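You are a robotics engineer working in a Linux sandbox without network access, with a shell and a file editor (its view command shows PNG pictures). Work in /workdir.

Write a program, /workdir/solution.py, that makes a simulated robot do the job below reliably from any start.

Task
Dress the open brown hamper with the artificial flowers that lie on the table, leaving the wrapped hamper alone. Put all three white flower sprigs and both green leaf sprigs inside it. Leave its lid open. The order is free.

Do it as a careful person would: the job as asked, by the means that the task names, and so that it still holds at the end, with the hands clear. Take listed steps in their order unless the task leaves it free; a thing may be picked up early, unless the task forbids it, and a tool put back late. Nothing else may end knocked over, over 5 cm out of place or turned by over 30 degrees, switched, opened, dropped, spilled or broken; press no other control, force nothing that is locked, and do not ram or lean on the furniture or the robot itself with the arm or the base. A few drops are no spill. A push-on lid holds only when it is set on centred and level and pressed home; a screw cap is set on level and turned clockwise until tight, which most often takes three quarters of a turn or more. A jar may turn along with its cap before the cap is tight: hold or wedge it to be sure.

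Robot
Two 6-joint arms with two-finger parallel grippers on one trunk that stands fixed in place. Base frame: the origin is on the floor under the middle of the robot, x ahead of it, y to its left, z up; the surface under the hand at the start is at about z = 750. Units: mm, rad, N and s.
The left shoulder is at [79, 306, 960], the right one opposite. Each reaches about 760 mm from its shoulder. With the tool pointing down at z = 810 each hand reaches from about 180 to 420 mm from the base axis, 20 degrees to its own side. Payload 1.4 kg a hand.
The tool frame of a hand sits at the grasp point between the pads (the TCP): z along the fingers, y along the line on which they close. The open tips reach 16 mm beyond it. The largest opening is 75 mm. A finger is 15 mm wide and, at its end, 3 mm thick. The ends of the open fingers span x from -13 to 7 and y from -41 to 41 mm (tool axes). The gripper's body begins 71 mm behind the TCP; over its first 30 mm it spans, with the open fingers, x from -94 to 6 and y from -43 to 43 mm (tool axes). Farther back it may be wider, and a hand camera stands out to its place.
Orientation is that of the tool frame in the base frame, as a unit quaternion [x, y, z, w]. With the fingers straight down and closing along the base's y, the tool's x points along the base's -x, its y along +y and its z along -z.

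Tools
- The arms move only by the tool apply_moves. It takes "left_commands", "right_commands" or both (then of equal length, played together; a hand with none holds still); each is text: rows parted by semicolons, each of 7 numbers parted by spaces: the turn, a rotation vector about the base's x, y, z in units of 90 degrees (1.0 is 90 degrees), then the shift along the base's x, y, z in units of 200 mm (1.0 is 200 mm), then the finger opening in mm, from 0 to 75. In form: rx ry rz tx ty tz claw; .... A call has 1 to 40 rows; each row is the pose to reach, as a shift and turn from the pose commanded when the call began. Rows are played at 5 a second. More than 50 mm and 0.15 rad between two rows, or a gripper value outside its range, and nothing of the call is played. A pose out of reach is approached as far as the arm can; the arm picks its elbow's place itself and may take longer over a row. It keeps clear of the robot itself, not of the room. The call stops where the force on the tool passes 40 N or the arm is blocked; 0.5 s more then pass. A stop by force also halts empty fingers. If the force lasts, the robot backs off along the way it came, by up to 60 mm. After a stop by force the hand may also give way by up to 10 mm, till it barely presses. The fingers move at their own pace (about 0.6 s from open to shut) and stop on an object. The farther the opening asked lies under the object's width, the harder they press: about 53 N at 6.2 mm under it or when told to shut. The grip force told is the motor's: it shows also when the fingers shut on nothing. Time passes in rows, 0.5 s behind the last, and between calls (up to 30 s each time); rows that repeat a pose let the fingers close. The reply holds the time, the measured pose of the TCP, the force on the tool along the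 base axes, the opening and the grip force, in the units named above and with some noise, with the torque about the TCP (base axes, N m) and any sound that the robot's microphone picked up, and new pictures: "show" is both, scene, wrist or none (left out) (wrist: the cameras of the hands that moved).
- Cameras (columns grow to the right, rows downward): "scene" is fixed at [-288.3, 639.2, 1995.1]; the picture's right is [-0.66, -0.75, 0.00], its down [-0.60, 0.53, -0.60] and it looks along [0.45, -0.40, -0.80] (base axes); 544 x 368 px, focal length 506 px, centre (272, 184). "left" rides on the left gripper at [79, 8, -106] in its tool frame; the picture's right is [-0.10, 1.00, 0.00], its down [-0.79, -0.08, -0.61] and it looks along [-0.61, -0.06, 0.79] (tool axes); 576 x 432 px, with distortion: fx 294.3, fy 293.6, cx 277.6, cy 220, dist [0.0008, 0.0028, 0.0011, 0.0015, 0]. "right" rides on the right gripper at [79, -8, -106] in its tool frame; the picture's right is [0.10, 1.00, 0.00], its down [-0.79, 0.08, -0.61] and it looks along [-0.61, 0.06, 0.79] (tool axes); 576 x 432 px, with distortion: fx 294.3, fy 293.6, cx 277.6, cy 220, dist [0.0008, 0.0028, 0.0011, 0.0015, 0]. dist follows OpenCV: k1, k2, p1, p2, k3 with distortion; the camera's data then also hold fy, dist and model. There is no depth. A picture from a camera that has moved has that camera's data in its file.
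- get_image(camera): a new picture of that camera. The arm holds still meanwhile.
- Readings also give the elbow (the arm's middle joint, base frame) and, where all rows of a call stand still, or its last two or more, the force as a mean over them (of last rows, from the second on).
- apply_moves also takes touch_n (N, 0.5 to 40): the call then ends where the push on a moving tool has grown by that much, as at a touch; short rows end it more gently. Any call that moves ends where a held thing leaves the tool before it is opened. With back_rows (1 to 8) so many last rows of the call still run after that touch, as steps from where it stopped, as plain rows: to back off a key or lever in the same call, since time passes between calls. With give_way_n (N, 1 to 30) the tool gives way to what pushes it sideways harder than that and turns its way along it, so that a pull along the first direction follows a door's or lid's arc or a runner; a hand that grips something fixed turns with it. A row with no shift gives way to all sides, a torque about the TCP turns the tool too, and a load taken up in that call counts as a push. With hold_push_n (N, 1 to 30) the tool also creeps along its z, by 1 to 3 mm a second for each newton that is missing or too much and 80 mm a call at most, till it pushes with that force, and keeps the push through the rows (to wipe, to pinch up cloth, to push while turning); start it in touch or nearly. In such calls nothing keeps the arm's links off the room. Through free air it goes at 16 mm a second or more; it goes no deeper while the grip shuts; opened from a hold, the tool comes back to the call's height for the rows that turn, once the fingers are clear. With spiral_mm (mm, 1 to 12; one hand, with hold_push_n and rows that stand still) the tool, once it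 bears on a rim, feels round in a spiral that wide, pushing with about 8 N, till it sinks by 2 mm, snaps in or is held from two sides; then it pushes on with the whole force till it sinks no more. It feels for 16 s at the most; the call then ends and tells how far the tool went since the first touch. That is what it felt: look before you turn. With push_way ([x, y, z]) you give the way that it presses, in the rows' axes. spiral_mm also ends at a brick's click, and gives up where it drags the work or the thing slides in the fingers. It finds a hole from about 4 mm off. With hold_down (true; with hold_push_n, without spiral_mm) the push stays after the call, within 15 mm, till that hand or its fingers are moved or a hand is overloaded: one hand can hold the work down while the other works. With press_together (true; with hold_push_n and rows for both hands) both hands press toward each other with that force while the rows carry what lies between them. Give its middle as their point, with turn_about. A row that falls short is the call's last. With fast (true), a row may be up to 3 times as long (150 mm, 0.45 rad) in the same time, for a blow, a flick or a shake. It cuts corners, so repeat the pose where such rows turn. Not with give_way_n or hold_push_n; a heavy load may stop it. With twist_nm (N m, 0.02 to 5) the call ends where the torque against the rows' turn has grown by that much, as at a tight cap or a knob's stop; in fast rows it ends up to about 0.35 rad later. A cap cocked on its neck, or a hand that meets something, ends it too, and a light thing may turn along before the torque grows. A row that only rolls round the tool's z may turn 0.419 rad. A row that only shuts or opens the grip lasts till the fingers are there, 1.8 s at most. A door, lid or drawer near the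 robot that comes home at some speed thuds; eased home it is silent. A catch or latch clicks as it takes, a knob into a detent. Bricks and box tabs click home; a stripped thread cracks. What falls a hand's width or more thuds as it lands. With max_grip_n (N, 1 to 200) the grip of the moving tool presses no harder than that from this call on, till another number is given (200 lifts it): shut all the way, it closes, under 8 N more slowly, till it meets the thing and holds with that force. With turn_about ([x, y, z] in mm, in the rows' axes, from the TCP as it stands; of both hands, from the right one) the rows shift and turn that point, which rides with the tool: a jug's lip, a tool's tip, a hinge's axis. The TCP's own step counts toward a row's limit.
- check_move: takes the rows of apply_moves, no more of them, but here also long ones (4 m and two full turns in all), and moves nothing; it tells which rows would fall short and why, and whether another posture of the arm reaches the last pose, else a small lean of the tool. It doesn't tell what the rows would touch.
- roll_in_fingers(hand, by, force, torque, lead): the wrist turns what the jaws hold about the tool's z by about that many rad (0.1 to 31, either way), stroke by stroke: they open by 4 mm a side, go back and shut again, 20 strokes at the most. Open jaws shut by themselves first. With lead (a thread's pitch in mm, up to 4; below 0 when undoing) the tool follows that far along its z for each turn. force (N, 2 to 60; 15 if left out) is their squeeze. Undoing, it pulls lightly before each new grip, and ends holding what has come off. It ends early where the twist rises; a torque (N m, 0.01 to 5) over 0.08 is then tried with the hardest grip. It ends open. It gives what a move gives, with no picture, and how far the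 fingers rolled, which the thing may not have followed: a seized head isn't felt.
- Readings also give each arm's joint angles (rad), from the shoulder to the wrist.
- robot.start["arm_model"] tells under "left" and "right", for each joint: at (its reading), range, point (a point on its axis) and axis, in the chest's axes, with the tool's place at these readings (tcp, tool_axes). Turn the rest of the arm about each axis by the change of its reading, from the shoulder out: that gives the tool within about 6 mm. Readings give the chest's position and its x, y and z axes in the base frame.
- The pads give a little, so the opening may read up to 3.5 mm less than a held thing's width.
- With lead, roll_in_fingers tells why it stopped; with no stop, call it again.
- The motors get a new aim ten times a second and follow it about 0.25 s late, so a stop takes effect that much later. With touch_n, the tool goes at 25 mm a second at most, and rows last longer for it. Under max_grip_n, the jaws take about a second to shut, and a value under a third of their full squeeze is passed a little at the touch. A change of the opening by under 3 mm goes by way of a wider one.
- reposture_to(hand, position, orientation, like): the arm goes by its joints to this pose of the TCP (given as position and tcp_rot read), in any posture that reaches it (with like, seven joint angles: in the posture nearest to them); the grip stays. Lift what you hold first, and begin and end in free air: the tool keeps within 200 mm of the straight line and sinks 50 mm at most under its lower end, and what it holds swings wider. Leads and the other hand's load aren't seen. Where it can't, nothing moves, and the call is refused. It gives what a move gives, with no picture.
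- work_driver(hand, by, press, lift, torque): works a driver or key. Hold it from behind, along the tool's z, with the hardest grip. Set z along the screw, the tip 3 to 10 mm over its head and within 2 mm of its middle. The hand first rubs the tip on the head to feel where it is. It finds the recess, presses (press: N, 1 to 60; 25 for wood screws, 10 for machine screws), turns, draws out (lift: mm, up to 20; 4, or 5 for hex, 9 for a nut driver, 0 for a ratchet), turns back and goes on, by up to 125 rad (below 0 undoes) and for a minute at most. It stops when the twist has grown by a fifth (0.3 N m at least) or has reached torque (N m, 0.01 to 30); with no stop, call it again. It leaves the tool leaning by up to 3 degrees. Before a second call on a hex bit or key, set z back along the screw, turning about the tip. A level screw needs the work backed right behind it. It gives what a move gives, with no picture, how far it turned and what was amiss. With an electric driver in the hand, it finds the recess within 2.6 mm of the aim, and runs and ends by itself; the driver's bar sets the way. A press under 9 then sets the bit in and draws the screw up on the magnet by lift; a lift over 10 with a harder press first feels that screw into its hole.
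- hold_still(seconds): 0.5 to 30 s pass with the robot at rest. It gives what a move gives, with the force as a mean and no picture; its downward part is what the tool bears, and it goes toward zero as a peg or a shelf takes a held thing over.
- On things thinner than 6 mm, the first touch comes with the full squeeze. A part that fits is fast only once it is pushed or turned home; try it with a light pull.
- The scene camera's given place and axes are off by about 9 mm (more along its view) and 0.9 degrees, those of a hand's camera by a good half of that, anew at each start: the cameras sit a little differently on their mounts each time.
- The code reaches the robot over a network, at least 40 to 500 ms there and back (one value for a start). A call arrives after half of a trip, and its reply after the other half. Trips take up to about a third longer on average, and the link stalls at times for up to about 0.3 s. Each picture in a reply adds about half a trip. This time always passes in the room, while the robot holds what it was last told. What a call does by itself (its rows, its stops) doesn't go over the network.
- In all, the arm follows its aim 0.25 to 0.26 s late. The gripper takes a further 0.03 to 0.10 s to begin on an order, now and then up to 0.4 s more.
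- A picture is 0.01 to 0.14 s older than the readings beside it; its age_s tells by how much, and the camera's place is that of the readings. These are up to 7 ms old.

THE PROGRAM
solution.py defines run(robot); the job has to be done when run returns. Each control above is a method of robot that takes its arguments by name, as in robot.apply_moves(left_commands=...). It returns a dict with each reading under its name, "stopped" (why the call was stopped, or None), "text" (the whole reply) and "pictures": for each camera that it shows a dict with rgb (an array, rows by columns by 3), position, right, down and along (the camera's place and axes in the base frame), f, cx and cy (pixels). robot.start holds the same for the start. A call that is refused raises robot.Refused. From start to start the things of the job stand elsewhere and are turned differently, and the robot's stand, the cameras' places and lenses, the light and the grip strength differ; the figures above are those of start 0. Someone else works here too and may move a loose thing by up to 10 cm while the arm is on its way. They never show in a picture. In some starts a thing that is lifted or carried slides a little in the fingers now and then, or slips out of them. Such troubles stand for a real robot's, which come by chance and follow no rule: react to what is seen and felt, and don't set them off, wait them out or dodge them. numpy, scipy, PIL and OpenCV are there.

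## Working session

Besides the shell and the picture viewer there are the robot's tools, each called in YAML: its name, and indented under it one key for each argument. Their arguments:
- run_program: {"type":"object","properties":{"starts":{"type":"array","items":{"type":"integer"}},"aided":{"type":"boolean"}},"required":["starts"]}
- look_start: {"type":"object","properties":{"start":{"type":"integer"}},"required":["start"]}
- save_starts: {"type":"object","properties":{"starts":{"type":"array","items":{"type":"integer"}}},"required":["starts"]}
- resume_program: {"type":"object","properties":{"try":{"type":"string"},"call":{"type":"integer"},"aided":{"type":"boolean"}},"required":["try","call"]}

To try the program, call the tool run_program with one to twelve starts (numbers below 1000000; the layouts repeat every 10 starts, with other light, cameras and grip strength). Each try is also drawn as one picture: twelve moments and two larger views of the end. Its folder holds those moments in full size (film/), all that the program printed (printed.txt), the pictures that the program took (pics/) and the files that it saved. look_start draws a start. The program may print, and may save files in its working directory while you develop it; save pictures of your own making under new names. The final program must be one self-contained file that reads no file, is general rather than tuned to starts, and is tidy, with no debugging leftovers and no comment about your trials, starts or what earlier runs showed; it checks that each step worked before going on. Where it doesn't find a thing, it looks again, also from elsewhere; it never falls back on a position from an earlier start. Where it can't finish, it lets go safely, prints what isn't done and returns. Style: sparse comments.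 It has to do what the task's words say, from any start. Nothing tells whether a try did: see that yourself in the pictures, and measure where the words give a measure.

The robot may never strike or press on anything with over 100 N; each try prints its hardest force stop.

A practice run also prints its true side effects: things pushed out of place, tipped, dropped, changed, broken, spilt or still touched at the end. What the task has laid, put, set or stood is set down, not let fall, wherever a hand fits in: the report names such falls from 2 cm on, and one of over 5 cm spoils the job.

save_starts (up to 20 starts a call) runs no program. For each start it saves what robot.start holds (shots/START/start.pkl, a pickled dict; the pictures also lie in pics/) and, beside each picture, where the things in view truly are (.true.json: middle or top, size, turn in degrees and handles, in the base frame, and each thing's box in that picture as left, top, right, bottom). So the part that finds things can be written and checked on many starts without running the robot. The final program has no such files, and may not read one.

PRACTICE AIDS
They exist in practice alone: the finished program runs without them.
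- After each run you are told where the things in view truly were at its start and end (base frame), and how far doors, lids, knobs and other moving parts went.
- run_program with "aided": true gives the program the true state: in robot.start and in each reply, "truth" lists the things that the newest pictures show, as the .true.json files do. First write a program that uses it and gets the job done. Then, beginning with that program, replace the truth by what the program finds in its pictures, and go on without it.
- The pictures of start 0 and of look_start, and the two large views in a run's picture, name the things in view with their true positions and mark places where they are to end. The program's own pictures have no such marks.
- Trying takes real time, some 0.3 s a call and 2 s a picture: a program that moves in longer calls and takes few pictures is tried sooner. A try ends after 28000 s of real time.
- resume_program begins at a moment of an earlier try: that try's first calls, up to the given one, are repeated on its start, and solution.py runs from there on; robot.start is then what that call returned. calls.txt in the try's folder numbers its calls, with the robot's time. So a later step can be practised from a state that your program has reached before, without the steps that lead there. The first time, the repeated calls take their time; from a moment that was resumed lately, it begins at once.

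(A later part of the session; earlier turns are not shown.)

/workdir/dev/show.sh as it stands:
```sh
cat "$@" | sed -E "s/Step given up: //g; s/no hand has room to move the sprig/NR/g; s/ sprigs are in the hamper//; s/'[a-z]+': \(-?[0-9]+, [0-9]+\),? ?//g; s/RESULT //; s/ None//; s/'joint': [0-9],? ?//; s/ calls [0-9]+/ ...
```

```bash
cd /workdir; ls; ls dev; wc -l dev/p*.py; bash dev/show.sh /tmp/ev1.txt /tmp/ev2.txt | tail -80; pgrep -af events.py
```

```text
dev
dev_bak1
kin0.py
mont.py
pics
runs
shots
solution.py
start0
tr.py
viz
batch.py
build.py
cam.py
devtail.py
dump.py
events.py
ex1.py
ex2.py
exbase.py
feas.py
feas2.py
fit0.py
fit1.py
ham0.py
kin.py
lib.py
mock.py
p0_head.py
p1_kin.py
p2_hamper.py
p3_view.py
p4_sprig.py
p5_plan.py
p6_job.py
picks.py
pv.py
rec.py
scan.py
see0.py
sheet.py
show.sh
spr0.py
t1.py
t2.py
t3.py
t4.py
t5.py
t6.py
   43 dev/p0_head.py
  106 dev/p1_kin.py
   72 dev/p2_hamper.py
  244 dev/p3_view.py
  187 dev/p4_sprig.py
  237 dev/p5_plan.py
  449 dev/p6_job.py
   17 dev/picks.py
    9 dev/pv.py
 1364 total
0 sprig 0 [-49.  54.] 0.20 110 4 124 5 t270 pics 53 cpu 47 {'organiser': (10, 41, 'l26', 'pick', '[576 310 956]'), } falls [4, 6, 4, 7, 6] ['the sprig is not where it was', '5 of 5']
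1 hamper [58. 38.] 0.32 0 4 4 293 5 t254 pics 47 cpu 54 {} falls [5, 12, 7, 11, 10] ['5 of 5']
2 slip 2 120 5 292 5 t308 pics 64 cpu 66 {} falls [3, 4, 129, 3, 6, 5] ['the sprig slipped out of the fingers', '5 of 5']
3 sprig 4 [-36. -22.] -0.03 110 1 62 5 t274 pics 51 cpu 62 {} falls [6, 4, 1, 4, 2] ['5 of 5']
4 hamper [43. 73.] 0.22 1 held 4 683 5 t309 pics 57 cpu 63 {} falls [2, 16, 6, 12, 5] ['5 of 5']
5 slip 3 120 7 81 5 t293 pics 56 cpu 84 {} falls [5, 6, 3, 137, 4, 4] ['the sprig slipped out of the fingers', '5 of 5']
6 sprig 3 [-35.  83.] -0.20 200 2 639 5 t252 pics 53 cpu 57 {} falls [5, 4, 5, 7, 6] ['5 of 5']
7 hamper [  0. -41.] 0.29 3 4 8 826 5 t297 pics 69 cpu 72 {} falls [5, 5, 4, 3, 3] ['5 of 5']
8 slip 4 250 4 211 5 t294 pics 58 cpu 79 {'organiser': (4, 70, 'l26', 'pick', '[582 294 972]'), } falls [2, 6, 7, 3, 252, 5] ['the sprig slipped out of the fingers', '5 of 5']
9 sprig 4 [ 38. -21.] -0.23 60 8 375 5 t271 pics 54 cpu 79 {} falls [4, 3, 3, 3, 7] ['the sprig is not where it was', '5 of 5']
10 hamper [ -4. -65.] -0.03 0 held 7 586 5 t247 pics 51 cpu 46 {} falls [4, 5, 4, 6, 5] ['5 of 5']
11 slip 4 120 4 367 5 t270 pics 56 cpu 49 {} falls [3, 5, 4, 6, 137, 16] ['the sprig slipped out of the fingers', '5 of 5']
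12 sprig 0 [-21.  48.] -0.13 200 1 313 5 t272 pics 51 cpu 55 {} falls [5, 6, 8, 2, 3] ['5 of 5']
13 hamper [ 6. 69.] -0.26 1 4 9 506 5 t249 pics 55 cpu 56 {} falls [2, 3, 4, 5, 4] ['5 of 5']
14 slip 3 250 2 149 5 t280 pics 56 cpu 52 {} falls [6, 2, 5, 253, 5, 7] ['the sprig slipped out of the fingers', '5 of 5']
15 sprig 4 [ 19. -43.] -0.22 110 0 941 5 t240 pics 53 cpu 46 {} falls [2, 5, 2, 4, 3] ['5 of 5']
16 hamper [ 11. -77.] 0.02 1 held 2 142 5 t283 pics 59 cpu 52 {} falls [7, 2, 4, 4, 7] ['5 of 5']
17 slip 3 200 3 814 5 t336 pics 58 cpu 80 {} falls [6, 11, 6, 206, 5, 3] ['the sprig slipped out of the fingers', '5 of 5']
18 sprig 3 [-70.  36.] -0.08 200 3 20 5 t340 pics 51 cpu 72 {} falls [10, 5, 2, 8, 3] ['5 of 5']
19 hamper [94. 11.] -0.14 0 4 0 387 5 t244 pics 47 cpu 57 {} falls [2, 4, 8, 5, 9] ['5 of 5']
20 slip 3 200 2 425 5 t282 pics 56 cpu 71 {} falls [5, 2, 5, 206, 7, 9] ['the sprig slipped out of the fingers', '5 of 5']
21 sprig 4 [-30. -65.] -0.33 60 3 350 5 t330 pics 58 cpu 64 {} falls [7, 12, 3, 4, 10] ['the sprig is not where it was', '5 of 5']
22 hamper [33. 66.] 0.32 3 held 6 670 5 t315 pics 65 cpu 66 {} falls [4, 3, 3, 3, 2] ['5 of 5']
23 slip 2 20 5 15 5 t295 pics 66 cpu 64 {} falls [4, 5, 22, 4, 12, 4] ['the sprig slipped out of the fingers', '5 of 5']
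24 sprig 1 [ 21. -41.] 0.11 60 0 606 5 t322 pics 61 cpu 60 {'organiser': (-10, 96, 'l3', 'park/travel', '[ 522  337 1045]'), } falls [1, 3, 1, 2, 5] ['5 of 5']
25 hamper [63.  9.] -0.29 0 held 4 216 5 t258 pics 53 cpu 60 {'hamper': (-2, 44, 'l38', 'place', '[392 -73 766]'), } falls [10, 6, 33, 11, 28] ['5 of 5']
26 slip 2 200 3 21 5 t367 pics 60 cpu 69 {} falls [9, 11, 206, 3, 6, 5] ['the sprig slipped out of the fingers', '5 of 5']
27 sprig 0 [-61.  60.] -0.26 110 5 461 5 t284 pics 64 cpu 58 {} falls [4, 6, 4, 7, 4] ['the fingers missed the stem', '5 of 5']
0 sprig 4 [ 29. -70.] -0.22 60 8 558 5 t297 pics 56 cpu 57 {'tin': (-15, 81, 'r8', 'pick', '[ 506 -453  857]'), } falls [4, 2, 5, 7, 6] ['the sprig is not where it was', '5 of 5']
1 hamper [-56. -57.] -0.24 1 1 2 678 5 t336 pics 63 cpu 66 {} falls [7, 2, 5, 5, 7] ['5 of 5']
2 slip 4 200 6 380 5 t263 pics 56 cpu 57 {} falls [3, 7, 5, 5, 216, 4] ['the sprig slipped out of the fingers', '5 of 5']
3 sprig 3 [-39.  34.] 0.01 300 3 877 5 t320 pics 53 cpu 59 {} falls [9, 8, 3, 5, 5] ['5 of 5']
4 hamper [58. 11.] -0.02 1 4 7 700 5 t289 pics 55 cpu 80 {'organiser': (-8, 45, 'l38', 'place/hover/travel', '[ 631  331 1022]'), } falls [3, 15, 7, 7, 3] ['5 of 5']
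5 slip 2 200 1 499 5 t320 pics 64 cpu 93 {} falls [4, 4, 223, 4, 8, 7] ['the sprig slipped out of the fingers', '5 of 5']
6 sprig 2 [-91.   7.] 0.27 110 8 613 5 t270 pics 53 cpu 57 {} falls [7, 4, 3, 8, 5] ['the sprig is not where it was', '5 of 5']
7 hamper [  9. -69.] -0.11 3 4 0 522 5 t282 pics 57 cpu 59 {} falls [3, 5, 2, 2, 4] ['5 of 5']
8 slip 1 120 0 456 5 t296 pics 58 cpu 66 {} falls [3, 135, 6, 3, 3, 3] ['the sprig slipped out of the fingers', '5 of 5']
9 sprig 0 [15. 48.] 0.07 60 2 112 5 t329 pics 62 cpu 69 {} falls [8, 4, 8, 2, 6] ['the sprig is not where it was', '5 of 5']
10 hamper [69. 58.] -0.03 0 1 0 488 5 t260 pics 47 cpu 43 {} falls [5, 6, 5, 7, 10] ['5 of 5']
11 slip 3 20 6 574 5 t291 pics 56 cpu 46 {} falls [3, 5, 3, 21, 4, 5] ['the sprig slipped out of the fingers', '5 of 5']
12 sprig 3 [63. 32.] -0.19 60 8 689 5 t286 pics 56 cpu 49 {} falls [4, 3, 5, 5, 6] ['the sprig is not where it was', '5 of 5']
13 hamper [87.  8.] -0.14 1 1 9 9 5 t427 pics 91 cpu 93 {} falls [3, 5, 4, 5, 6] ['the sprig is not to be seen in the hamper', '4 of 5']
14 slip 4 60 6 445 3 t255 pics 61 cpu 58 {} falls [5, 3, 3] ['3 of 5']
15 sprig 0 [12. 42.] -0.03 200 2 980 5 t294 pics 51 cpu 45 {} falls [6, 2, 3, 3, 7] ['5 of 5']
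16 hamper [ 53. -40.] 0.23 3 1 9 592 5 t295 pics 61 cpu 64 {} falls [5, 3, 3, 7, 4] ['5 of 5']
17 slip 0 250 7 808 5 t328 pics 60 cpu 95 {} falls [264, 9, 4, 11, 7, 8] ['the sprig slipped out of the fingers', '5 of 5']
18 sprig 0 [-32.  66.] -0.28 200 0 3 5 t305 pics 57 cpu 74 {} falls [5, 4, 4, 2, 2] ['5 of 5']
19 hamper [11. 80.] -0.17 3 held 0 465 5 t355 pics 65 cpu 74 {} falls [1, 4, 5, 5, 8] ['5 of 5']
20 slip 4 200 5 244 5 t386 pics 78 cpu 79 {} falls [4, 4, 5, 4, 208, 5] ['the sprig slipped out of the fingers', '5 of 5']
21 sprig 1 [-38. -57.] 0.09 200 4 302 5 t245 pics 47 cpu 47 {} falls [4, 5, 4, 7, 6] ['5 of 5']
22 hamper [26. 48.] -0.08 0 1 8 21 5 t277 pics 55 cpu 72 {'hamper': (-4, 70, 'l9', 'pick/travel', '[432 335 857]'), } falls [8, 12, 7, 6, 23] ['no room for the hand at the sprig', '5 of 5']
23 slip 3 60 9 200 5 t258 pics 54 cpu 49 {} falls [4, 4, 4, 70, 5, 6] ['the sprig slipped out of the fingers', '5 of 5']
24 sprig 0 [-31.  57.] 0.11 300 2 2 5 t276 pics 53 cpu 65 {} falls [5, 6, 8, 6, 3] ['5 of 5']
25 hamper [  2. -71.] -0.00 1 4 1 223 5 t261 pics 53 cpu 51 {} falls [6, 2, 4, 4, 6] ['5 of 5']
26 slip 0 20 7 840 5 t311 pics 58 cpu 85 {} falls [25, 6, 3, 3, 5, 9] ['the sprig slipped out of the fingers', '5 of 5']
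27 sprig 3 [-30.  90.] 0.15 60 8 237 5 t294 pics 56 cpu 59 {} falls [4, 5, 4, 4, 4] ['the sprig is not where it was', '5 of 5']
28 hamper [81. 25.] 0.14 0 1 6 283 5 t230 pics 51 cpu 52 {} falls [8, 8, 4, 7, 8] ['5 of 5']
```

```bash
cd /workdir/dev; cat p0_head.py p1_kin.py p2_hamper.py
```

```text
"""Put the five sprigs that lie on the table into the open hamper.

Lengths are in mm and angles in rad, in the base frame unless said otherwise.
"""
from copy import copy
from dataclasses import dataclass, replace

import cv2
import numpy as np
from scipy.spatial.transform import Rotation as Rot

HANDS = ('left', 'right')
CAMERAS = ('scene',) + HANDS
SPRIG_COUNT = 5
TABLE = 750.
UP = np.array([0., 0., 1.])
RNG = np.random.default_rng(1)


def unit(v):
    return v / np.maximum(np.linalg.norm(v, axis=-1, keepdims=True), 1e-9)


def dot(a, b):
    return (a * b).sum(-1)


def heading(angle):
    return np.stack([np.cos(angle), np.sin(angle), np.zeros_like(angle)], -1)


def ramp(v, a, b):
    return np.clip((v - a) / (b - a), 0, 1)


def disc(n):
    return cv2.getStructuringElement(cv2.MORPH_ELLIPSE, (n, n))


def other_hand(hand):
    return HANDS[hand == 'left']


# ---------------------------------------------------------------- arm

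ROOT = {'left': np.array([60., 300., 960.]), 'right': np.array([60., -300., 960.])}
SHOULDER_OUT, UPPER, LINK4 = 20., 264., 74.
FORE, FORE_BEND = np.hypot(245., 60.), np.arctan2(60., 245.)
WRIST = np.array([-44., 0., -166.3])
TIP = np.array([0., 0., 16.])
STAND, MAST = (115., 892.), (-75., 35.)  # front and top; x and radius
Q_LO = np.array([-1.6, -.9, .035, -1.535, -1.535, -2.059])
Q_HI = np.array([1.6, 2.059, 2.7, 1.535, 1.535, 2.059])


def forward(hand, q):
    """Tool pose (p, R) and the places of the joints, for any number of postures."""
    out, side = heading(q[..., 0]), heading(q[..., 0] + np.pi / 2)
    pitch = np.cumsum(q[..., 1:4], -1)

    def way(a):
        return np.sin(a)[..., None] * out + np.cos(a)[..., None] * UP

    shoulder = ROOT[hand] + SHOULDER_OUT * out
    elbow = shoulder + UPPER * way(pitch[..., 0])
    knuckle = elbow + FORE * way(pitch[..., 1] - FORE_BEND)
    wrist = knuckle + LINK4 * way(pitch[..., 2])
    axis = way(pitch[..., 2] - np.pi / 2)
    z = np.cos(q[..., 4:5]) * way(pitch[..., 2]) + np.sin(q[..., 4:5]) * side
    x = -np.cos(q[..., 5:6]) * axis + np.sin(q[..., 5:6]) * np.cross(axis, z)
    R = np.stack([x, np.cross(z, x), z], -1)
    return dict(p=wrist - R @ WRIST, R=R, shoulder=shoulder, elbow=elbow, knuckle=knuckle,
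                wrist=wrist, axis=axis, fore=way(pitch[..., 1]))


def inverse(hand, p, R):
    """The posture for a tool pose; out of reach, the elbow's angle comes out too small."""
    w = p + R @ WRIST - ROOT[hand]
    q1 = np.arctan2(w[..., 1], w[..., 0])
    out, side = heading(q1), heading(q1 + np.pi / 2)
    x, z = R[..., 0], R[..., 2]
    pitch = np.arctan2(dot(z, out), z[..., 2]) % (2 * np.pi)
    axis = -np.cos(pitch)[..., None] * out + np.sin(pitch)[..., None] * UP
    r = dot(w, out) - SHOULDER_OUT - LINK4 * np.sin(pitch)
    h = w[..., 2] - LINK4 * np.cos(pitch)
    c = (r * r + h * h - UPPER ** 2 - FORE ** 2) / (2 * UPPER * FORE)
    bend = np.where(c < 1, np.arccos(np.clip(c, -1, 1)), 1 - c)
    q2 = np.arctan2(r, h) - np.arctan2(FORE * np.sin(bend), UPPER + FORE * np.cos(bend))
    q3 = bend + FORE_BEND
    q5 = np.arcsin(np.clip(dot(z, side), -1, 1))
    q6 = np.arctan2(dot(x, np.cross(axis, z)), -dot(x, axis))
    return np.stack([q1, q2, q3, pitch - q2 - q3, q5, q6], -1)


def joint_room(q):
    """How far a posture is from the joints' ends, a straight elbow, and a wrist right over the shoulder."""
    wrist_out = np.sin(np.cumsum(q[..., 1:4], -1) - [0, FORE_BEND, 0]) @ [UPPER, FORE, LINK4]
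    return np.minimum.reduce([np.minimum(q - Q_LO, Q_HI - q).min(-1), (q[..., 2] - FORE_BEND - .33) / 2,
                              (wrist_out - 70) / 400])


def tool_axes(yaw, pitch, roll):
    """Fingers down, the camera facing along yaw; pitch lifts the tips that way, roll turns about it."""
    ahead, left = heading(yaw), heading(yaw + np.pi / 2)
    cp, sp, cr, sr = (f(a)[..., None] for a in (pitch, roll) for f in (np.cos, np.sin))
    y, down = cr * left + sr * UP, sr * left - cr * UP
    return np.stack([-cp * ahead + sp * down, y, sp * ahead + cp * down], -1)


def tip_posture(hand, tip, R):
    return inverse(hand, tip - R @ TIP, R)


def hand_balls(opening):
    """Rows of x, y, z in the tool frame, radius and the clearance wanted."""
    w = opening / 2
    half = [(-2, w, 8, 7, 14), (-14, w + 2, -14, 14, 16), (-7, w + 6, -38, 13, 18), (-40, w + 6, -40, 13, 18),
            (-7, w + 10, -62, 13, 20), (-82, w + 10, -64, 13, 20),
            (-7, 34, -79, 14, 22), (-44, 34, -79, 14, 22), (-82, 34, -79, 14, 22)]
    middle = [(-44, 0, -100, 31, 25), (-44, 0, -130, 31, 28), (-82, 0, -96, 16, 22),
              (10, 0, -112, 9, 18), (35, 0, -112, 9, 18), (60, 0, -112, 9, 18), (85, 0, -114, 20, 18)]
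    return np.array(half + [(x, -y, z, r, m) for x, y, z, r, m in half] + middle, float)


def arm_balls(hand, q, tool_balls):
    """Centres, radii and wanted clearances of balls that cover the arm, the tool's balls first."""
    f = forward(hand, q)
    tool = f['p'][..., None, :] + tool_balls[..., :3] @ np.swapaxes(f['R'], -1, -2)
    links = [(f['wrist'], 36), (f['wrist'] + 48 * f['axis'], 39), (f['knuckle'], 38),
             ((f['wrist'] + f['knuckle']) / 2 + 35 * f['axis'], 36), (f['elbow'], 52)]
    links += [(f['knuckle'] - d * f['fore'], 31) for d in (45, 85, 125, 165, 210)]
    links += [(f['elbow'] + t * (f['shoulder'] - f['elbow']), 38) for t in (.25, .5, .75)]
    sizes = tool_balls.reshape(-1, *tool_balls.shape[-2:])[0]
    return (np.concatenate([tool, np.stack([c for c, _ in links], -2)], -2),
            np.r_[sizes[:, 3], [r for _, r in links]], np.r_[sizes[:, 4], [32.] * len(links)])




def robot_distance(hand, q, C, tool_count):
    """Distance of an arm's balls to the stand and the mast, and of the tool's balls to its own upper arm."""
    x, y, z = np.moveaxis(C, -1, 0)
    d = np.minimum(np.hypot(np.maximum(x - STAND[0], 0), np.maximum(z - STAND[1], 0)), np.hypot(x - MAST[0], y) - MAST[1])
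    f = forward(hand, q)
    way = (f['elbow'] - f['shoulder'])[..., None, :] / UPPER
    offset = C[..., :tool_count, :] - f['shoulder'][..., None, :]
    upper = np.linalg.norm(offset - np.clip(dot(offset, way), -40, UPPER)[..., None] * way, axis=-1) - 45
    d[..., :tool_count] = np.minimum(d[..., :tool_count], upper)
    return d
# ---------------------------------------------------------------- hamper

# The hamper's own frame: origin on the table under its middle, the lid on the -x side.
RIM, FLOOR = 127., 9.
MOUTH_HALF = np.array([84., 127.])
LID_MIDDLE = np.array([-134., 0., 223.])
LID_AXES = Rot.from_euler('y', -110, degrees=True).as_matrix()
LID_BOXES = np.array([[0, 0, 0, 97, 142, 8], [0, 0, 35, 14, 55, 32], [95, 0, -28, 10, 18, 30]], float)


def rounded(a, b, r, z):
    t = np.radians([0, 30, 60, 90])
    corner = np.stack([a - r + r * np.cos(t), b - r + r * np.sin(t), np.full(4, z)], 1)
    return np.vstack([corner * [sx, sy, 1] for sx in (1, -1) for sy in (1, -1)])


BODY_HULL = np.vstack([rounded(93, 136, 20, RIM), rounded(98, 141, 25, RIM - 7), rounded(86, 130, 19, 0)])
LID_HULL = LID_MIDDLE + np.vstack([rounded(93, 138, 33, -4), rounded(97, 142, 37, 0),
                                   rounded(93, 138, 33, 4)]) @ LID_AXES.T
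HULL = np.vstack([BODY_HULL, LID_HULL])


def hamper_axes(pose):
    c, s = np.cos(pose[2]), np.sin(pose[2])
    return np.array([[c, -s, 0], [s, c, 0], [0, 0, 1]])


def from_hamper(pose, P):
    return P @ hamper_axes(pose).T + [pose[0], pose[1], TABLE]


def to_hamper(pose, P):
    return (P - [pose[0], pose[1], TABLE]) @ hamper_axes(pose)


def box_distance(P, half):
    d = [np.abs(P[..., k]) - half[k] for k in range(len(half))]
    return np.sqrt(sum(np.maximum(v, 0) ** 2 for v in d)) + np.minimum(np.maximum.reduce(d), 0)


def hamper_distance(pose, P):
    """Distance to the walls, the lid, its handle and its loop."""
    L = to_hamper(pose, P).astype(np.float32)
    height = np.clip(L[..., 2] / (RIM - 7), 0, 1)
    wall = box_distance(L, (64 + 9 * height, 108 + 8 * height)) - 18
    d = np.hypot(wall, np.maximum(L[..., 2] - RIM + 7, 0)) - 4 - 3 * height
    L = ((L - LID_MIDDLE) @ LID_AXES).astype(np.float32)
    for box in LID_BOXES.astype(np.float32):
        d = np.minimum(d, box_distance(L - box[:3], box[3:]))
    return d




def in_hamper(pose, P):
    return box_distance(to_hamper(pose, P), MOUTH_HALF) < 0


def hamper_hides(pose, eye, points):
    """Whether a wall or the lid stands between each eye and each point."""
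    a, b = to_hamper(pose, eye)[..., None, :], to_hamper(pose, points)

    def crosses(u, v, half):
        enter, leave = 0, 1
        for k in range(3):
            t = [(sign * half[k] - u[..., k]) / (v[..., k] - u[..., k] + 1e-6) for sign in (-1, 1)]
            enter, leave = np.maximum(enter, np.minimum(*t)), np.minimum(leave, np.maximum(*t))
        return enter < leave

    wall = np.where(in_hamper(pose, points), ~crosses(a - UP * RIM, b - UP * RIM, (*MOUTH_HALF, .1)),
                    crosses(a, b, (100, 143, RIM)))
    return wall | crosses((a - LID_MIDDLE) @ LID_AXES, (b - LID_MIDDLE) @ LID_AXES, (102, 147, 14))
```

```bash
cd /workdir/dev; cat p3_view.py p4_sprig.py
```

```text
# ---------------------------------------------------------------- pictures

def read_pose(reply, hand):
    return np.array(reply[hand + '_position'], float), Rot.from_quat(reply[hand + '_tcp_rot']).as_matrix()


def white_balanced(rgb):
    image = rgb.astype(np.float32) + 4
    sample = image[::4, ::4].reshape(-1, 3)
    lo, hi = sample.min(1), sample.max(1)
    grey = sample[(lo > .72 * hi) & (lo > 70) & (hi < 255)]
    return image / np.median(grey / grey.mean(1, keepdims=True), 0) if len(grey) > 50 else image


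class View:
    """One picture with the readings beside it. A camera is a pair of place and axes."""

    def __init__(self, reply, name):
        picture = reply['pictures'][name]
        self.name = name
        self.image = white_balanced(picture['rgb'])
        self.size = np.array(self.image.shape[1::-1])
        self.focal = np.array([picture['f'], picture.get('fy', picture['f'])])
        self.centre = np.array([picture['cx'], picture['cy']])
        self.distortion = picture.get('dist', np.zeros(5))
        self.given = np.array(picture['position']), np.stack([picture[k] for k in ('right', 'down', 'along')], 1)
        self.postures = {hand: inverse(hand, *read_pose(reply, hand)) for hand in HANDS}
        if name in HANDS:
            p, R = read_pose(reply, name)
            self.mount = (self.given[0] - p) @ R, R.T @ self.given[1]
        r, g, b = cv2.split(np.log(cv2.GaussianBlur(self.image, (0, 0), 1.2)))
        redness = (r - g) / np.maximum(r - b, .1)
        self.wicker = ramp(r - b, .25, .5) * ramp(redness, .2, .35) * ramp(redness, .9, .75)
        self.hidden = self.robot_mask(reply)

    def camera(self, error):
        """Where the camera truly is, given the scene camera's error or the arm's joint offsets."""
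        if self.name == 'scene':
            return nudged(self.given, error)
        return self.hand_camera(self.postures[self.name] + error)

    def hand_camera(self, q):
        f = forward(self.name, q)
        return f['p'] + f['R'] @ self.mount[0], f['R'] @ self.mount[1]

    def project(self, camera, P):
        local = (P - camera[0][..., None, :]) @ camera[1]
        depth = local[..., 2]
        x, y = (local[..., k] / np.maximum(depth, 1) for k in (0, 1))
        k1, k2, p1, p2, k3 = self.distortion
        r2 = np.minimum(x * x + y * y, 3)
        radial, bent = 1 + r2 * (k1 + r2 * (k2 + r2 * k3)), r2 < 3
        u = x * radial + bent * (2 * p1 * x * y + p2 * (r2 + 2 * x * x))
        v = y * radial + bent * (2 * p2 * x * y + p1 * (r2 + 2 * y * y))
        return np.stack([u, v], -1) * self.focal + self.centre, depth

    def finger_mask(self, opening):
        w = opening / 2
        finger = np.array([[6, w, 16], [-9, w, 16], [6, w + 4, 16], [6, w, -71], [6, w + 23, -60],
                           [6, w + 23, -71], [-94, w, -62]])
        rail = np.array([[x, y, z] for x in (6, -94) for y in (-50, 50) for z in (-66, -85)])
        mask = np.zeros(self.size[::-1], np.uint8)
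        for part in (finger, finger * [1, -1, 1], rail):
            cv2.fillConvexPoly(mask, cv2.convexHull(self.project(self.mount, part)[0].astype(np.int32)), 1)
        return cv2.dilate(mask, disc(25))

    def robot_mask(self, reply):
        mask = np.zeros(self.size[::-1], np.uint8)
        for hand in HANDS:
            opening = reply[hand + '_grip_width']
            if hand == self.name:
                mask |= self.finger_mask(opening)
                continue
            centres, radii, _ = arm_balls(hand, self.postures[hand], hand_balls(opening))
            for uv, depth, radius in zip(*self.project(self.given, centres), radii):
                if depth > 100:
                    cv2.circle(mask, tuple(map(int, uv)), int(self.focal[0] * (radius + 14) / depth), 1, -1)
        return mask > 0

    def lookup(self, layer, uv, outside=0.):
        flat = uv.reshape(-1, uv.shape[-2], 2).astype(np.float32)
        found = cv2.remap(layer.astype(np.float32), flat, None, cv2.INTER_LINEAR, borderValue=(outside,) * 3)
        return found.reshape(uv.shape[:-1] + layer.shape[2:])


def nudged(camera, error):
    return camera[0] + error[3:], Rot.from_rotvec(error[:3]).as_matrix() @ camera[1]


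def hamper_outlines(view, camera, pose):
    """The body's and the lid's outline in a picture: corners in the hamper's frame, their pixels and depths."""
    eye = to_hamper(pose, camera[0]), hamper_axes(pose).T @ camera[1]
    outlines = []
    for part in (BODY_HULL, LID_HULL):
        ahead = (part - eye[0]) @ eye[1][:, 2] - 25
        front, behind = ahead > 0, ahead <= 0
        if behind.any():
            t = ahead[front, None] / (ahead[front, None] - ahead[behind])
            cuts = part[front, None] + t[..., None] * (part[behind] - part[front, None])
            part = np.vstack([part[front], cuts.reshape(-1, 3)])
        if len(part):
            uv, depth = view.project(eye, part)
            corners = cv2.convexHull(uv.astype(np.float32), returnPoints=False)[:, 0]
            outlines.append((part[corners], uv[corners].astype(np.float32), depth[corners]))
    return outlines


def hamper_edges(view, camera, pose, reach):
    """Points of the model's outline, with the normal and the place of the wicker's edge next to each."""
    outlines = hamper_outlines(view, camera, pose)
    points, spots, normals = [], [], []
    for corners, uv, depth in outlines:
        for j in range(len(uv)):
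            i, length = j - 1, np.linalg.norm(uv[j] - uv[j - 1])
            count = int(length / 9 + .6)
            t = (np.arange(count) + .5) / max(count, 1)
            along = uv[i] + np.outer(t, uv[j] - uv[i])
            inside = ((along > 0) & (along < view.size)).all(1)
            for share, spot in zip((t * depth[i] / (t * depth[i] + (1 - t) * depth[j]))[inside], along[inside]):
                if all(cv2.pointPolygonTest(other, tuple(spot), True) < -3 for _, other, _ in outlines if other is not uv):
                    points.append(corners[i] + share * (corners[j] - corners[i]))
                    spots.append(spot)
                    normals.append((uv[j] - uv[i])[::-1] * [1, -1] / length)
    if not points:
        return np.zeros((0, 3)), np.zeros((0, 2)), np.zeros(0), 0
    points, spots, normals = np.array(points), np.array(spots), np.array(normals)
    steps = np.arange(-reach - 4, reach + 5)
    profile = view.lookup(view.wicker, spots[:, None] + steps[:, None] * normals[:, None])
    fall = -cv2.filter2D(profile, -1, np.array([[-1, -1, -1.2, -1.4, 0, 1.4, 1.2, 1, 1]]) / 4.6)[:, 4:-4]
    best = np.argmax(fall * (1 - .3 * (steps[4:-4] / reach) ** 2), 1)
    found = spots + steps[4 + best, None] * normals
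    shown = view.lookup(view.hidden, spots, 1.) < .1
    good = shown & (fall[np.arange(len(best)), best] > .6) & (view.lookup(view.hidden, found + 5 * normals, 1.) < .1)
    return points[good], normals[good], dot(found, normals)[good], shown.sum()


class Calibration:
    """A running estimate of the hamper's pose, the scene camera's error and each arm's joint offsets."""

    PARTS = dict(hamper=slice(0, 3), scene=slice(3, 9), left=slice(9, 15), right=slice(15, 21))
    UNKNOWN_POSE = np.array([25., 25., .15])

    def __init__(self, views):
        joints = np.radians([.9, .9, .9, 2.3, 2.3, 2.3])
        self.state = np.zeros(21)
        information = np.diag(np.r_[self.UNKNOWN_POSE, [.01] * 3, [5.] * 3, joints, joints] ** -2)
        for hand in HANDS:
            q = views[0].postures[hand]
            lever = (forward(hand, q + 1e-3 * np.eye(6))['p'] - forward(hand, q)['p']) / 1e-3
            information[self.PARTS[hand], self.PARTS[hand]] += lever @ lever.T / 9. ** 2
        self.covariance = np.linalg.inv(information)

    def __getitem__(self, part):
        return self.state[self.PARTS[part]]

    def camera(self, view):
        return view.camera(self[view.name])

    def overlap(self, views, poses):
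        """How well the hamper's shape at each pose covers the wicker in the views."""
        score = np.zeros(len(poses))
        for view in views:
            camera = self.camera(view)
            worth = np.where(view.hidden & (view.wicker < .5), 0, view.wicker - .45).astype(np.float32)
            worth = cv2.resize(worth, None, fx=.25, fy=.25, interpolation=cv2.INTER_AREA)
            middle = np.r_[np.median(poses[:, :2], 0), TABLE + RIM]
            worth *= (max(np.linalg.norm(camera[0] - middle), 300) * 4 / view.focal[0] / 300) ** 2
            for k, pose in enumerate(poses):
                mask = np.zeros(worth.shape, np.uint8)
                for _, uv, _ in hamper_outlines(view, camera, pose):
                    cv2.fillConvexPoly(mask, np.round(uv * 2 - 3).astype(np.int32), 1, shift=3)
                score[k] += worth[mask > 0].sum()
        return score

    def locate(self, views, lo=(200, -400, -4.), hi=(750, 400, 4.), first=4000):
        pose, cost = search(lambda X: -self.overlap(views, X), lo, hi, first, 16, first // 32)
        return pose, -cost

    def restart_at(self, pose):
        self.state, self.covariance = np.r_[pose, self.state[3:]], self.covariance.copy()
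        self.covariance[:3], self.covariance[:, :3] = 0, 0
        self.covariance[:3, :3] = np.diag(self.UNKNOWN_POSE ** 2)

    def follow(self, views):
        """Refine, but start anew from a better place nearby if the hamper has been moved."""
        old, moved = self['hamper'], copy(self)
        far, near = np.array([130, 130, .7]), np.array([14, 14, .08])
        pose, score = self.locate(views, old - far, old + far, 800)
        staying = self.locate(views, old - near, old + near, 160)[1]
        share = self.refine(views)
        if (np.abs(pose - old) > 1.5 * near).any() and score > 1.03 * staying + .01:
            moved.restart_at(pose)
            new_share = moved.refine(views)
            say('hamper moved?', old, pose, moved['hamper'], '%.2f %.2f %.2f %.2f' % (score, staying, new_share, share))
            if new_share > max(share - .03, .5):
                self.state, self.covariance, share = moved.state, moved.covariance, new_share
        return share

    def touch(self, hand, q):
        """Take in that the fingertips bear on the table at the read posture q."""
        f = forward(hand, q + self[hand] + np.vstack([np.zeros(6), 1e-3 * np.eye(6)]))
        heights = (f['p'] + f['R'] @ TIP)[:, 2] - TABLE
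        slope = np.zeros(len(self.state))
        slope[self.PARTS[hand]] = (heights[1:] - heights[0]) / 1e-3
        spread = self.covariance @ slope
        gain = spread / (slope @ spread + 1.5 ** 2)
        self.state = self.state - gain * heights[0]
        self.covariance = self.covariance - np.outer(gain, spread)

    def refine(self, views):
        """Fit the state to the outline in the views; tells which share of the outline was matched."""
        drift = np.r_[2., 2., .01, np.zeros(6), np.radians([.12, .12, .12, .3, .3, .3] * 2)]
        own = np.concatenate([[.001] * 3 + [1.] * 3 if v.name == 'scene' else [.008] * 3 + [2.5] * 3 for v in views])
        prior = np.diag(np.r_[np.zeros(21), own ** -2])
        prior[:21, :21] = np.linalg.inv(self.covariance + np.diag(drift ** 2))
        start = np.r_[self.state, 0 * own]
        x, steps = start.copy(), .01 / np.sqrt(np.diag(prior))

        def camera(x, k):
            return nudged(views[k].camera(x[self.PARTS[views[k].name]]), x[21 + 6 * k:27 + 6 * k])

        def misfit(x, k, points, normals, places):
            uv, depth = views[k].project(camera(x, k), from_hamper(x[:3], points))
            return (dot(uv, normals) - places) / (1.5 + 4 * views[k].focal[0] / depth)

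        for reach in (40, 30, 20, 14, 10, 8):
            H, g, matched, shown = prior.copy(), prior @ (start - x), 0, 0
            for k, view in enumerate(views):
                *edges, count = hamper_edges(view, camera(x, k), x[:3], reach // 3 + 2 if view.name == 'scene' else reach)
                r = misfit(x, k, *edges)
                J = np.zeros((len(r), len(x)))
                for i in np.r_[0:3, self.PARTS[view.name], 21 + 6 * k:27 + 6 * k]:
                    J[:, i] = (misfit(x + steps[i] * np.eye(len(x))[i], k, *edges) - r) / steps[i]
                weight = 1 / (1 + (r / (reach / 12)) ** 2)
                H += J.T @ (J * weight[:, None])
                g -= J.T @ (r * weight)
                matched, shown = matched + (np.abs(r) < 1).sum(), shown + count
            x += np.linalg.solve(H, g)
        share = matched / max(shown, 1)
        if share > .35:
            self.state, self.covariance = x[:21], np.linalg.inv(H)[:21, :21]
        return share


# ---------------------------------------------------------------- sprigs

@dataclass(eq=False)
class Sprig:
    """A sprig on the table. Places along it are counted from the origin toward its head."""
    origin: np.ndarray
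    angle: float
    tail: float
    neck: float
    head: float
    whole: bool
    grips: np.ndarray
    room: float
    pattern: np.ndarray

    def at(self, s):
        return self.origin + np.asarray(s)[..., None] * heading(self.angle)

    def points(self, count=7):
        return self.at(np.linspace(self.tail, self.head, count))

    def along(self, point):
        return dot(point - self.origin, heading(self.angle))

    def across(self, point):
        return dot(point - self.origin, heading(self.angle + np.pi / 2))

    def distance(self, point):
        return np.linalg.norm(point - self.at(np.clip(self.along(point), self.tail, self.head)), axis=-1)


class TopView:
    """A hand camera's picture laid flat on a level plane, at 1 mm a pixel."""

    def __init__(self, view, camera, height):
        rise = camera[0][2] - height - 4
        far = min(2.4 * rise, 620.)
        grid = np.stack(np.meshgrid(*(np.linspace(0, n, 9) for n in view.size)), -1).reshape(-1, 2)
        rays = unit(np.c_[(grid - view.centre) / view.focal, np.ones(len(grid))] @ camera[1].T)
        hits = camera[0][:2] + rays[:, :2] * np.minimum(rise / np.maximum(-rays[:, 2], 1e-3), far)[:, None]
        lo, hi = np.floor(hits.min(0)), np.ceil(hits.max(0)) + 2
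        self.corner = np.r_[lo, height]
        self.places = np.dstack(np.broadcast_arrays(*np.meshgrid(*map(np.arange, lo, hi)), height + 4))
        uv, _ = view.project(camera, self.places)
        self.shown = (view.lookup(np.ones(view.size[::-1]), uv) > .999)
        self.shown &= np.linalg.norm(self.places - camera[0], axis=-1) < far
        flat = view.lookup(cv2.GaussianBlur(view.image, (0, 0), .7), uv, 1.)
        colour = np.log(cv2.GaussianBlur(np.where(self.shown[..., None], flat, 1), (0, 0), .7))
        r, g, b = cv2.split(colour)
        self.green = (g - (r + b) / 2 > .06) & (g - r > .015) & (g - b > .03) & self.shown
        self.dark = cv2.morphologyEx(r, cv2.MORPH_CLOSE, disc(13)) - r
        behind = cv2.morphologyEx(colour, cv2.MORPH_CLOSE, disc(13))
        white = np.percentile(b[self.shown], 95) if self.shown.any() else 0
        fingers = (view.lookup(view.hidden, uv) > .5) & (r < white - .8) & (cv2.dilate(self.green.astype(np.uint8), disc(7)) == 0)
        fingers = cv2.dilate(cv2.morphologyEx(fingers.astype(np.uint8), cv2.MORPH_OPEN, disc(3)), disc(7)) > 0
        self.bright = (behind[..., 0] > white - .85) & (behind[..., 1] > white - .95) & self.shown & ~fingers
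        self.stem = self.green & (self.dark > .18)

    def strip(self, layer, origin, angle, reach=260, width=32):
        """The layer along a line: rows run across it, columns along it, with the origin in the middle."""
        c, s = np.cos(angle), np.sin(angle)
        x, y = origin[:2] - self.corner[:2]
        M = np.array([[c, -s, x - reach * c + width * s], [s, c, y - reach * s - width * c]])
        return cv2.warpAffine(layer.astype(np.float32), M, (2 * reach + 1, 2 * width + 1),
                              flags=cv2.INTER_LINEAR | cv2.WARP_INVERSE_MAP)

    def pattern(self, origin, angle):
        """The green along a line, blurred; not a number where the table is hidden."""
        green = cv2.GaussianBlur(self.strip(self.green, origin, angle), (0, 0), 2.5)
        return np.where(self.strip(self.bright | self.green, origin, angle) > .5, green, np.nan)


def longest_run(values, gap):
    """Mask of the biggest group of values with no wider gap in it."""
    order = np.sort(values)
    group = max(np.split(order, np.flatnonzero(np.diff(order) > gap) + 1), key=len)
    return (values >= group[0]) & (values <= group[-1])


def stem_lines(top):
    """Straight, thin, green lines, each as its middle, its angle and half its length."""
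    thin = top.stem & (cv2.dilate(cv2.morphologyEx(top.green.astype(np.uint8), cv2.MORPH_OPEN, disc(11)), disc(5)) == 0)
    points = top.places[thin] * [1, 1, 0] + UP * top.corner[2]
    angles = np.radians(np.arange(0, 180, 1.))
    lines = []
    for _ in range(14):
        if len(points) < 70:
            break
        offsets = (points - points.mean(0)) @ heading(angles + np.pi / 2).T
        bins = ((offsets - offsets.min()) / 2).astype(int)
        votes = np.array([np.bincount(column, minlength=bins.max() + 2) for column in bins.T])
        k, offset = np.unravel_index(np.argmax(votes[:, :-1] + votes[:, 1:]), (len(votes), bins.max() + 1))
        angle, near = angles[k], (bins[:, k] == offset) | (bins[:, k] == offset + 1)
        for _ in range(3):
            near[near] = longest_run(points[near] @ heading(angle), 42)
            middle = points[near].mean(0)
            way = np.linalg.eigh((points[near] - middle).T @ (points[near] - middle))[1][:, -1]
            angle, used = np.arctan2(way[1], way[0]), near
            near = np.abs((points - middle) @ heading(angle + np.pi / 2)) < 3.5
        s = (points - middle) @ heading(angle)
        lo, hi = s[used].min(), s[used].max()
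        if len(np.unique(np.round(s[used]))) >= 38 and used.sum() > 70:
            lines.append((middle + heading(angle) * (lo + hi) / 2, angle, (hi - lo) / 2))
        beside = np.abs((points - middle) @ heading(angle + np.pi / 2)) < 5
        points = points[~(used | (beside & (s > lo - 2) & (s < hi + 2)))]
    return lines


def describe_sprig(top, origin, angle, foreign):
    """Trace a sprig along a line; foreign marks the other stems. None if the line is no sprig."""
    green, stem, bright, other, dark = (top.strip(layer, origin, angle)
                                        for layer in (top.green, top.stem, top.bright, foreign, top.dark))
    s = np.arange(green.shape[1]) - green.shape[1] // 2
    side = np.abs(np.arange(len(green)) - len(green) // 2)[:, None]
    clutter = ((green > .5) | ((dark > .4) & (bright > .5))) & (side > 4)
    room = np.where(clutter, side, 32).min(0)
    thickness = (dark * (side <= 3)).sum(0)
    open_table = (bright * (side == 8)).sum(0) > 1.5
    bare = ((stem * (side <= 2)).sum(0) > 1) & (room > 8) & open_table
    if bare.sum() < 30:
        return None
    bare &= thickness > .55 * np.median(thickness[bare])
    bare = cv2.morphologyEx(bare.astype(np.uint8)[None], cv2.MORPH_OPEN, np.ones((1, 7), np.uint8))[0] > 0
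    if bare.sum() < 30:
        return None
    bare[bare] = longest_run(s[bare], 50)
    ends = s[bare].min(), s[bare].max()
    room = cv2.erode(np.where(bare, room, 0).astype(np.uint8)[None], np.ones((1, 23), np.uint8))[0]
    best = min(room.max(), 22)
    if best == 0:
        return None
    leaves = ((green > .5) | ((dark > .3) & (bright > .5))) & (other < .5)

    def trace(end, sign):
        """The amount and the length of the foliage beyond an end, and whether the end and its tip are in view."""
        beyond = (s - end) * sign
        columns = (leaves & (side < 14 + .5 * beyond) & (beyond > 3) & (beyond < 95)).sum(0)
        reached = np.sort(np.r_[0, beyond[columns >= 3]])
        length = np.split(reached, np.flatnonzero(np.diff(reached) > 42) + 1)[0][-1]
        clear = [(bright * (side <= 6))[:, (beyond > at + 3) & (beyond <= at + 10)].sum() > 80 for at in (0, length)]
        return columns[beyond <= length].sum(), length, *clear

    traces = trace(ends[0], -1), trace(ends[1], 1)
    sign = 1 if traces[1][0] >= traces[0][0] else -1
    (_, _, tail_seen, _), (amount, length, _, head_seen) = traces[::sign]
    tail, neck = sign * np.array(ends[::sign])
    head = neck + length + 3
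    behind = np.sort(tail - sign * s[((green * (side <= 2)).sum(0) > 1) & (sign * s <= tail)])
    tail -= np.split(np.r_[0, behind], np.flatnonzero(np.diff(np.r_[0, behind]) > 4) + 1)[0][-1]
    whole = amount > 40 and tail_seen and head_seen and 125 < head - tail < 245
    angle += np.pi * (sign < 0)
    grips = np.sort(sign * s[room >= best]).astype(float)
    return Sprig(origin, angle, tail - 1, neck, head, whole, grips, best, top.pattern(origin, angle))


def find_sprigs(top):
    lines = stem_lines(top)
    masks = []
    for middle, angle, half in lines:
        ends = (middle + np.outer([-half, half], heading(angle)) - top.corner)[:, :2].round().astype(int)
        masks.append(cv2.line(np.zeros(top.green.shape, np.uint8), *map(tuple, ends.tolist()), 1, 7))
    sprigs = []
    for (middle, angle, _), own in zip(lines, masks):
        sprig = describe_sprig(top, middle, angle, sum(masks) - own > 0)
        if sprig and not any(known.distance(sprig.at(np.median(sprig.grips))) < 6 for known in sprigs):
            sprigs.append(sprig)
    return sprigs


def match_sprig(sprig, top, spot, tolerance):
    """The sprig as a nearer picture of the spot shows it, or None if it no longer lies there."""
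    shifts = np.arange(-80, 81, 2)
    for middle, angle, _ in stem_lines(top):
        turn = (angle - sprig.angle + np.pi / 2) % np.pi - np.pi / 2
        way = heading(sprig.angle + turn)
        foot = middle + dot(spot - middle, way) * way
        if abs(turn) > .2 or np.linalg.norm((foot - spot)[:2]) > tolerance:
            continue
        origin = foot - sprig.along(spot) * way
        pattern = top.pattern(origin, sprig.angle + turn)
        moved = np.array([np.roll(pattern, -shift, 1) for shift in shifts])
        misfit = np.nansum((moved - sprig.pattern) ** 2, (1, 2)) / (np.nansum(moved ** 2 + sprig.pattern ** 2, (1, 2)) + 1)
        best = np.argmin(misfit + .1 * (shifts / 80) ** 2 + .0005 * np.abs(shifts))
        say('match', shifts[best], '%.2f' % misfit[best], (misfit[::8] * 100).round())
        if abs(shifts[best]) < tolerance + 10 and misfit[best] < .5:
            return replace(sprig, origin=origin + shifts[best] * way, angle=sprig.angle + turn)
    return None
```

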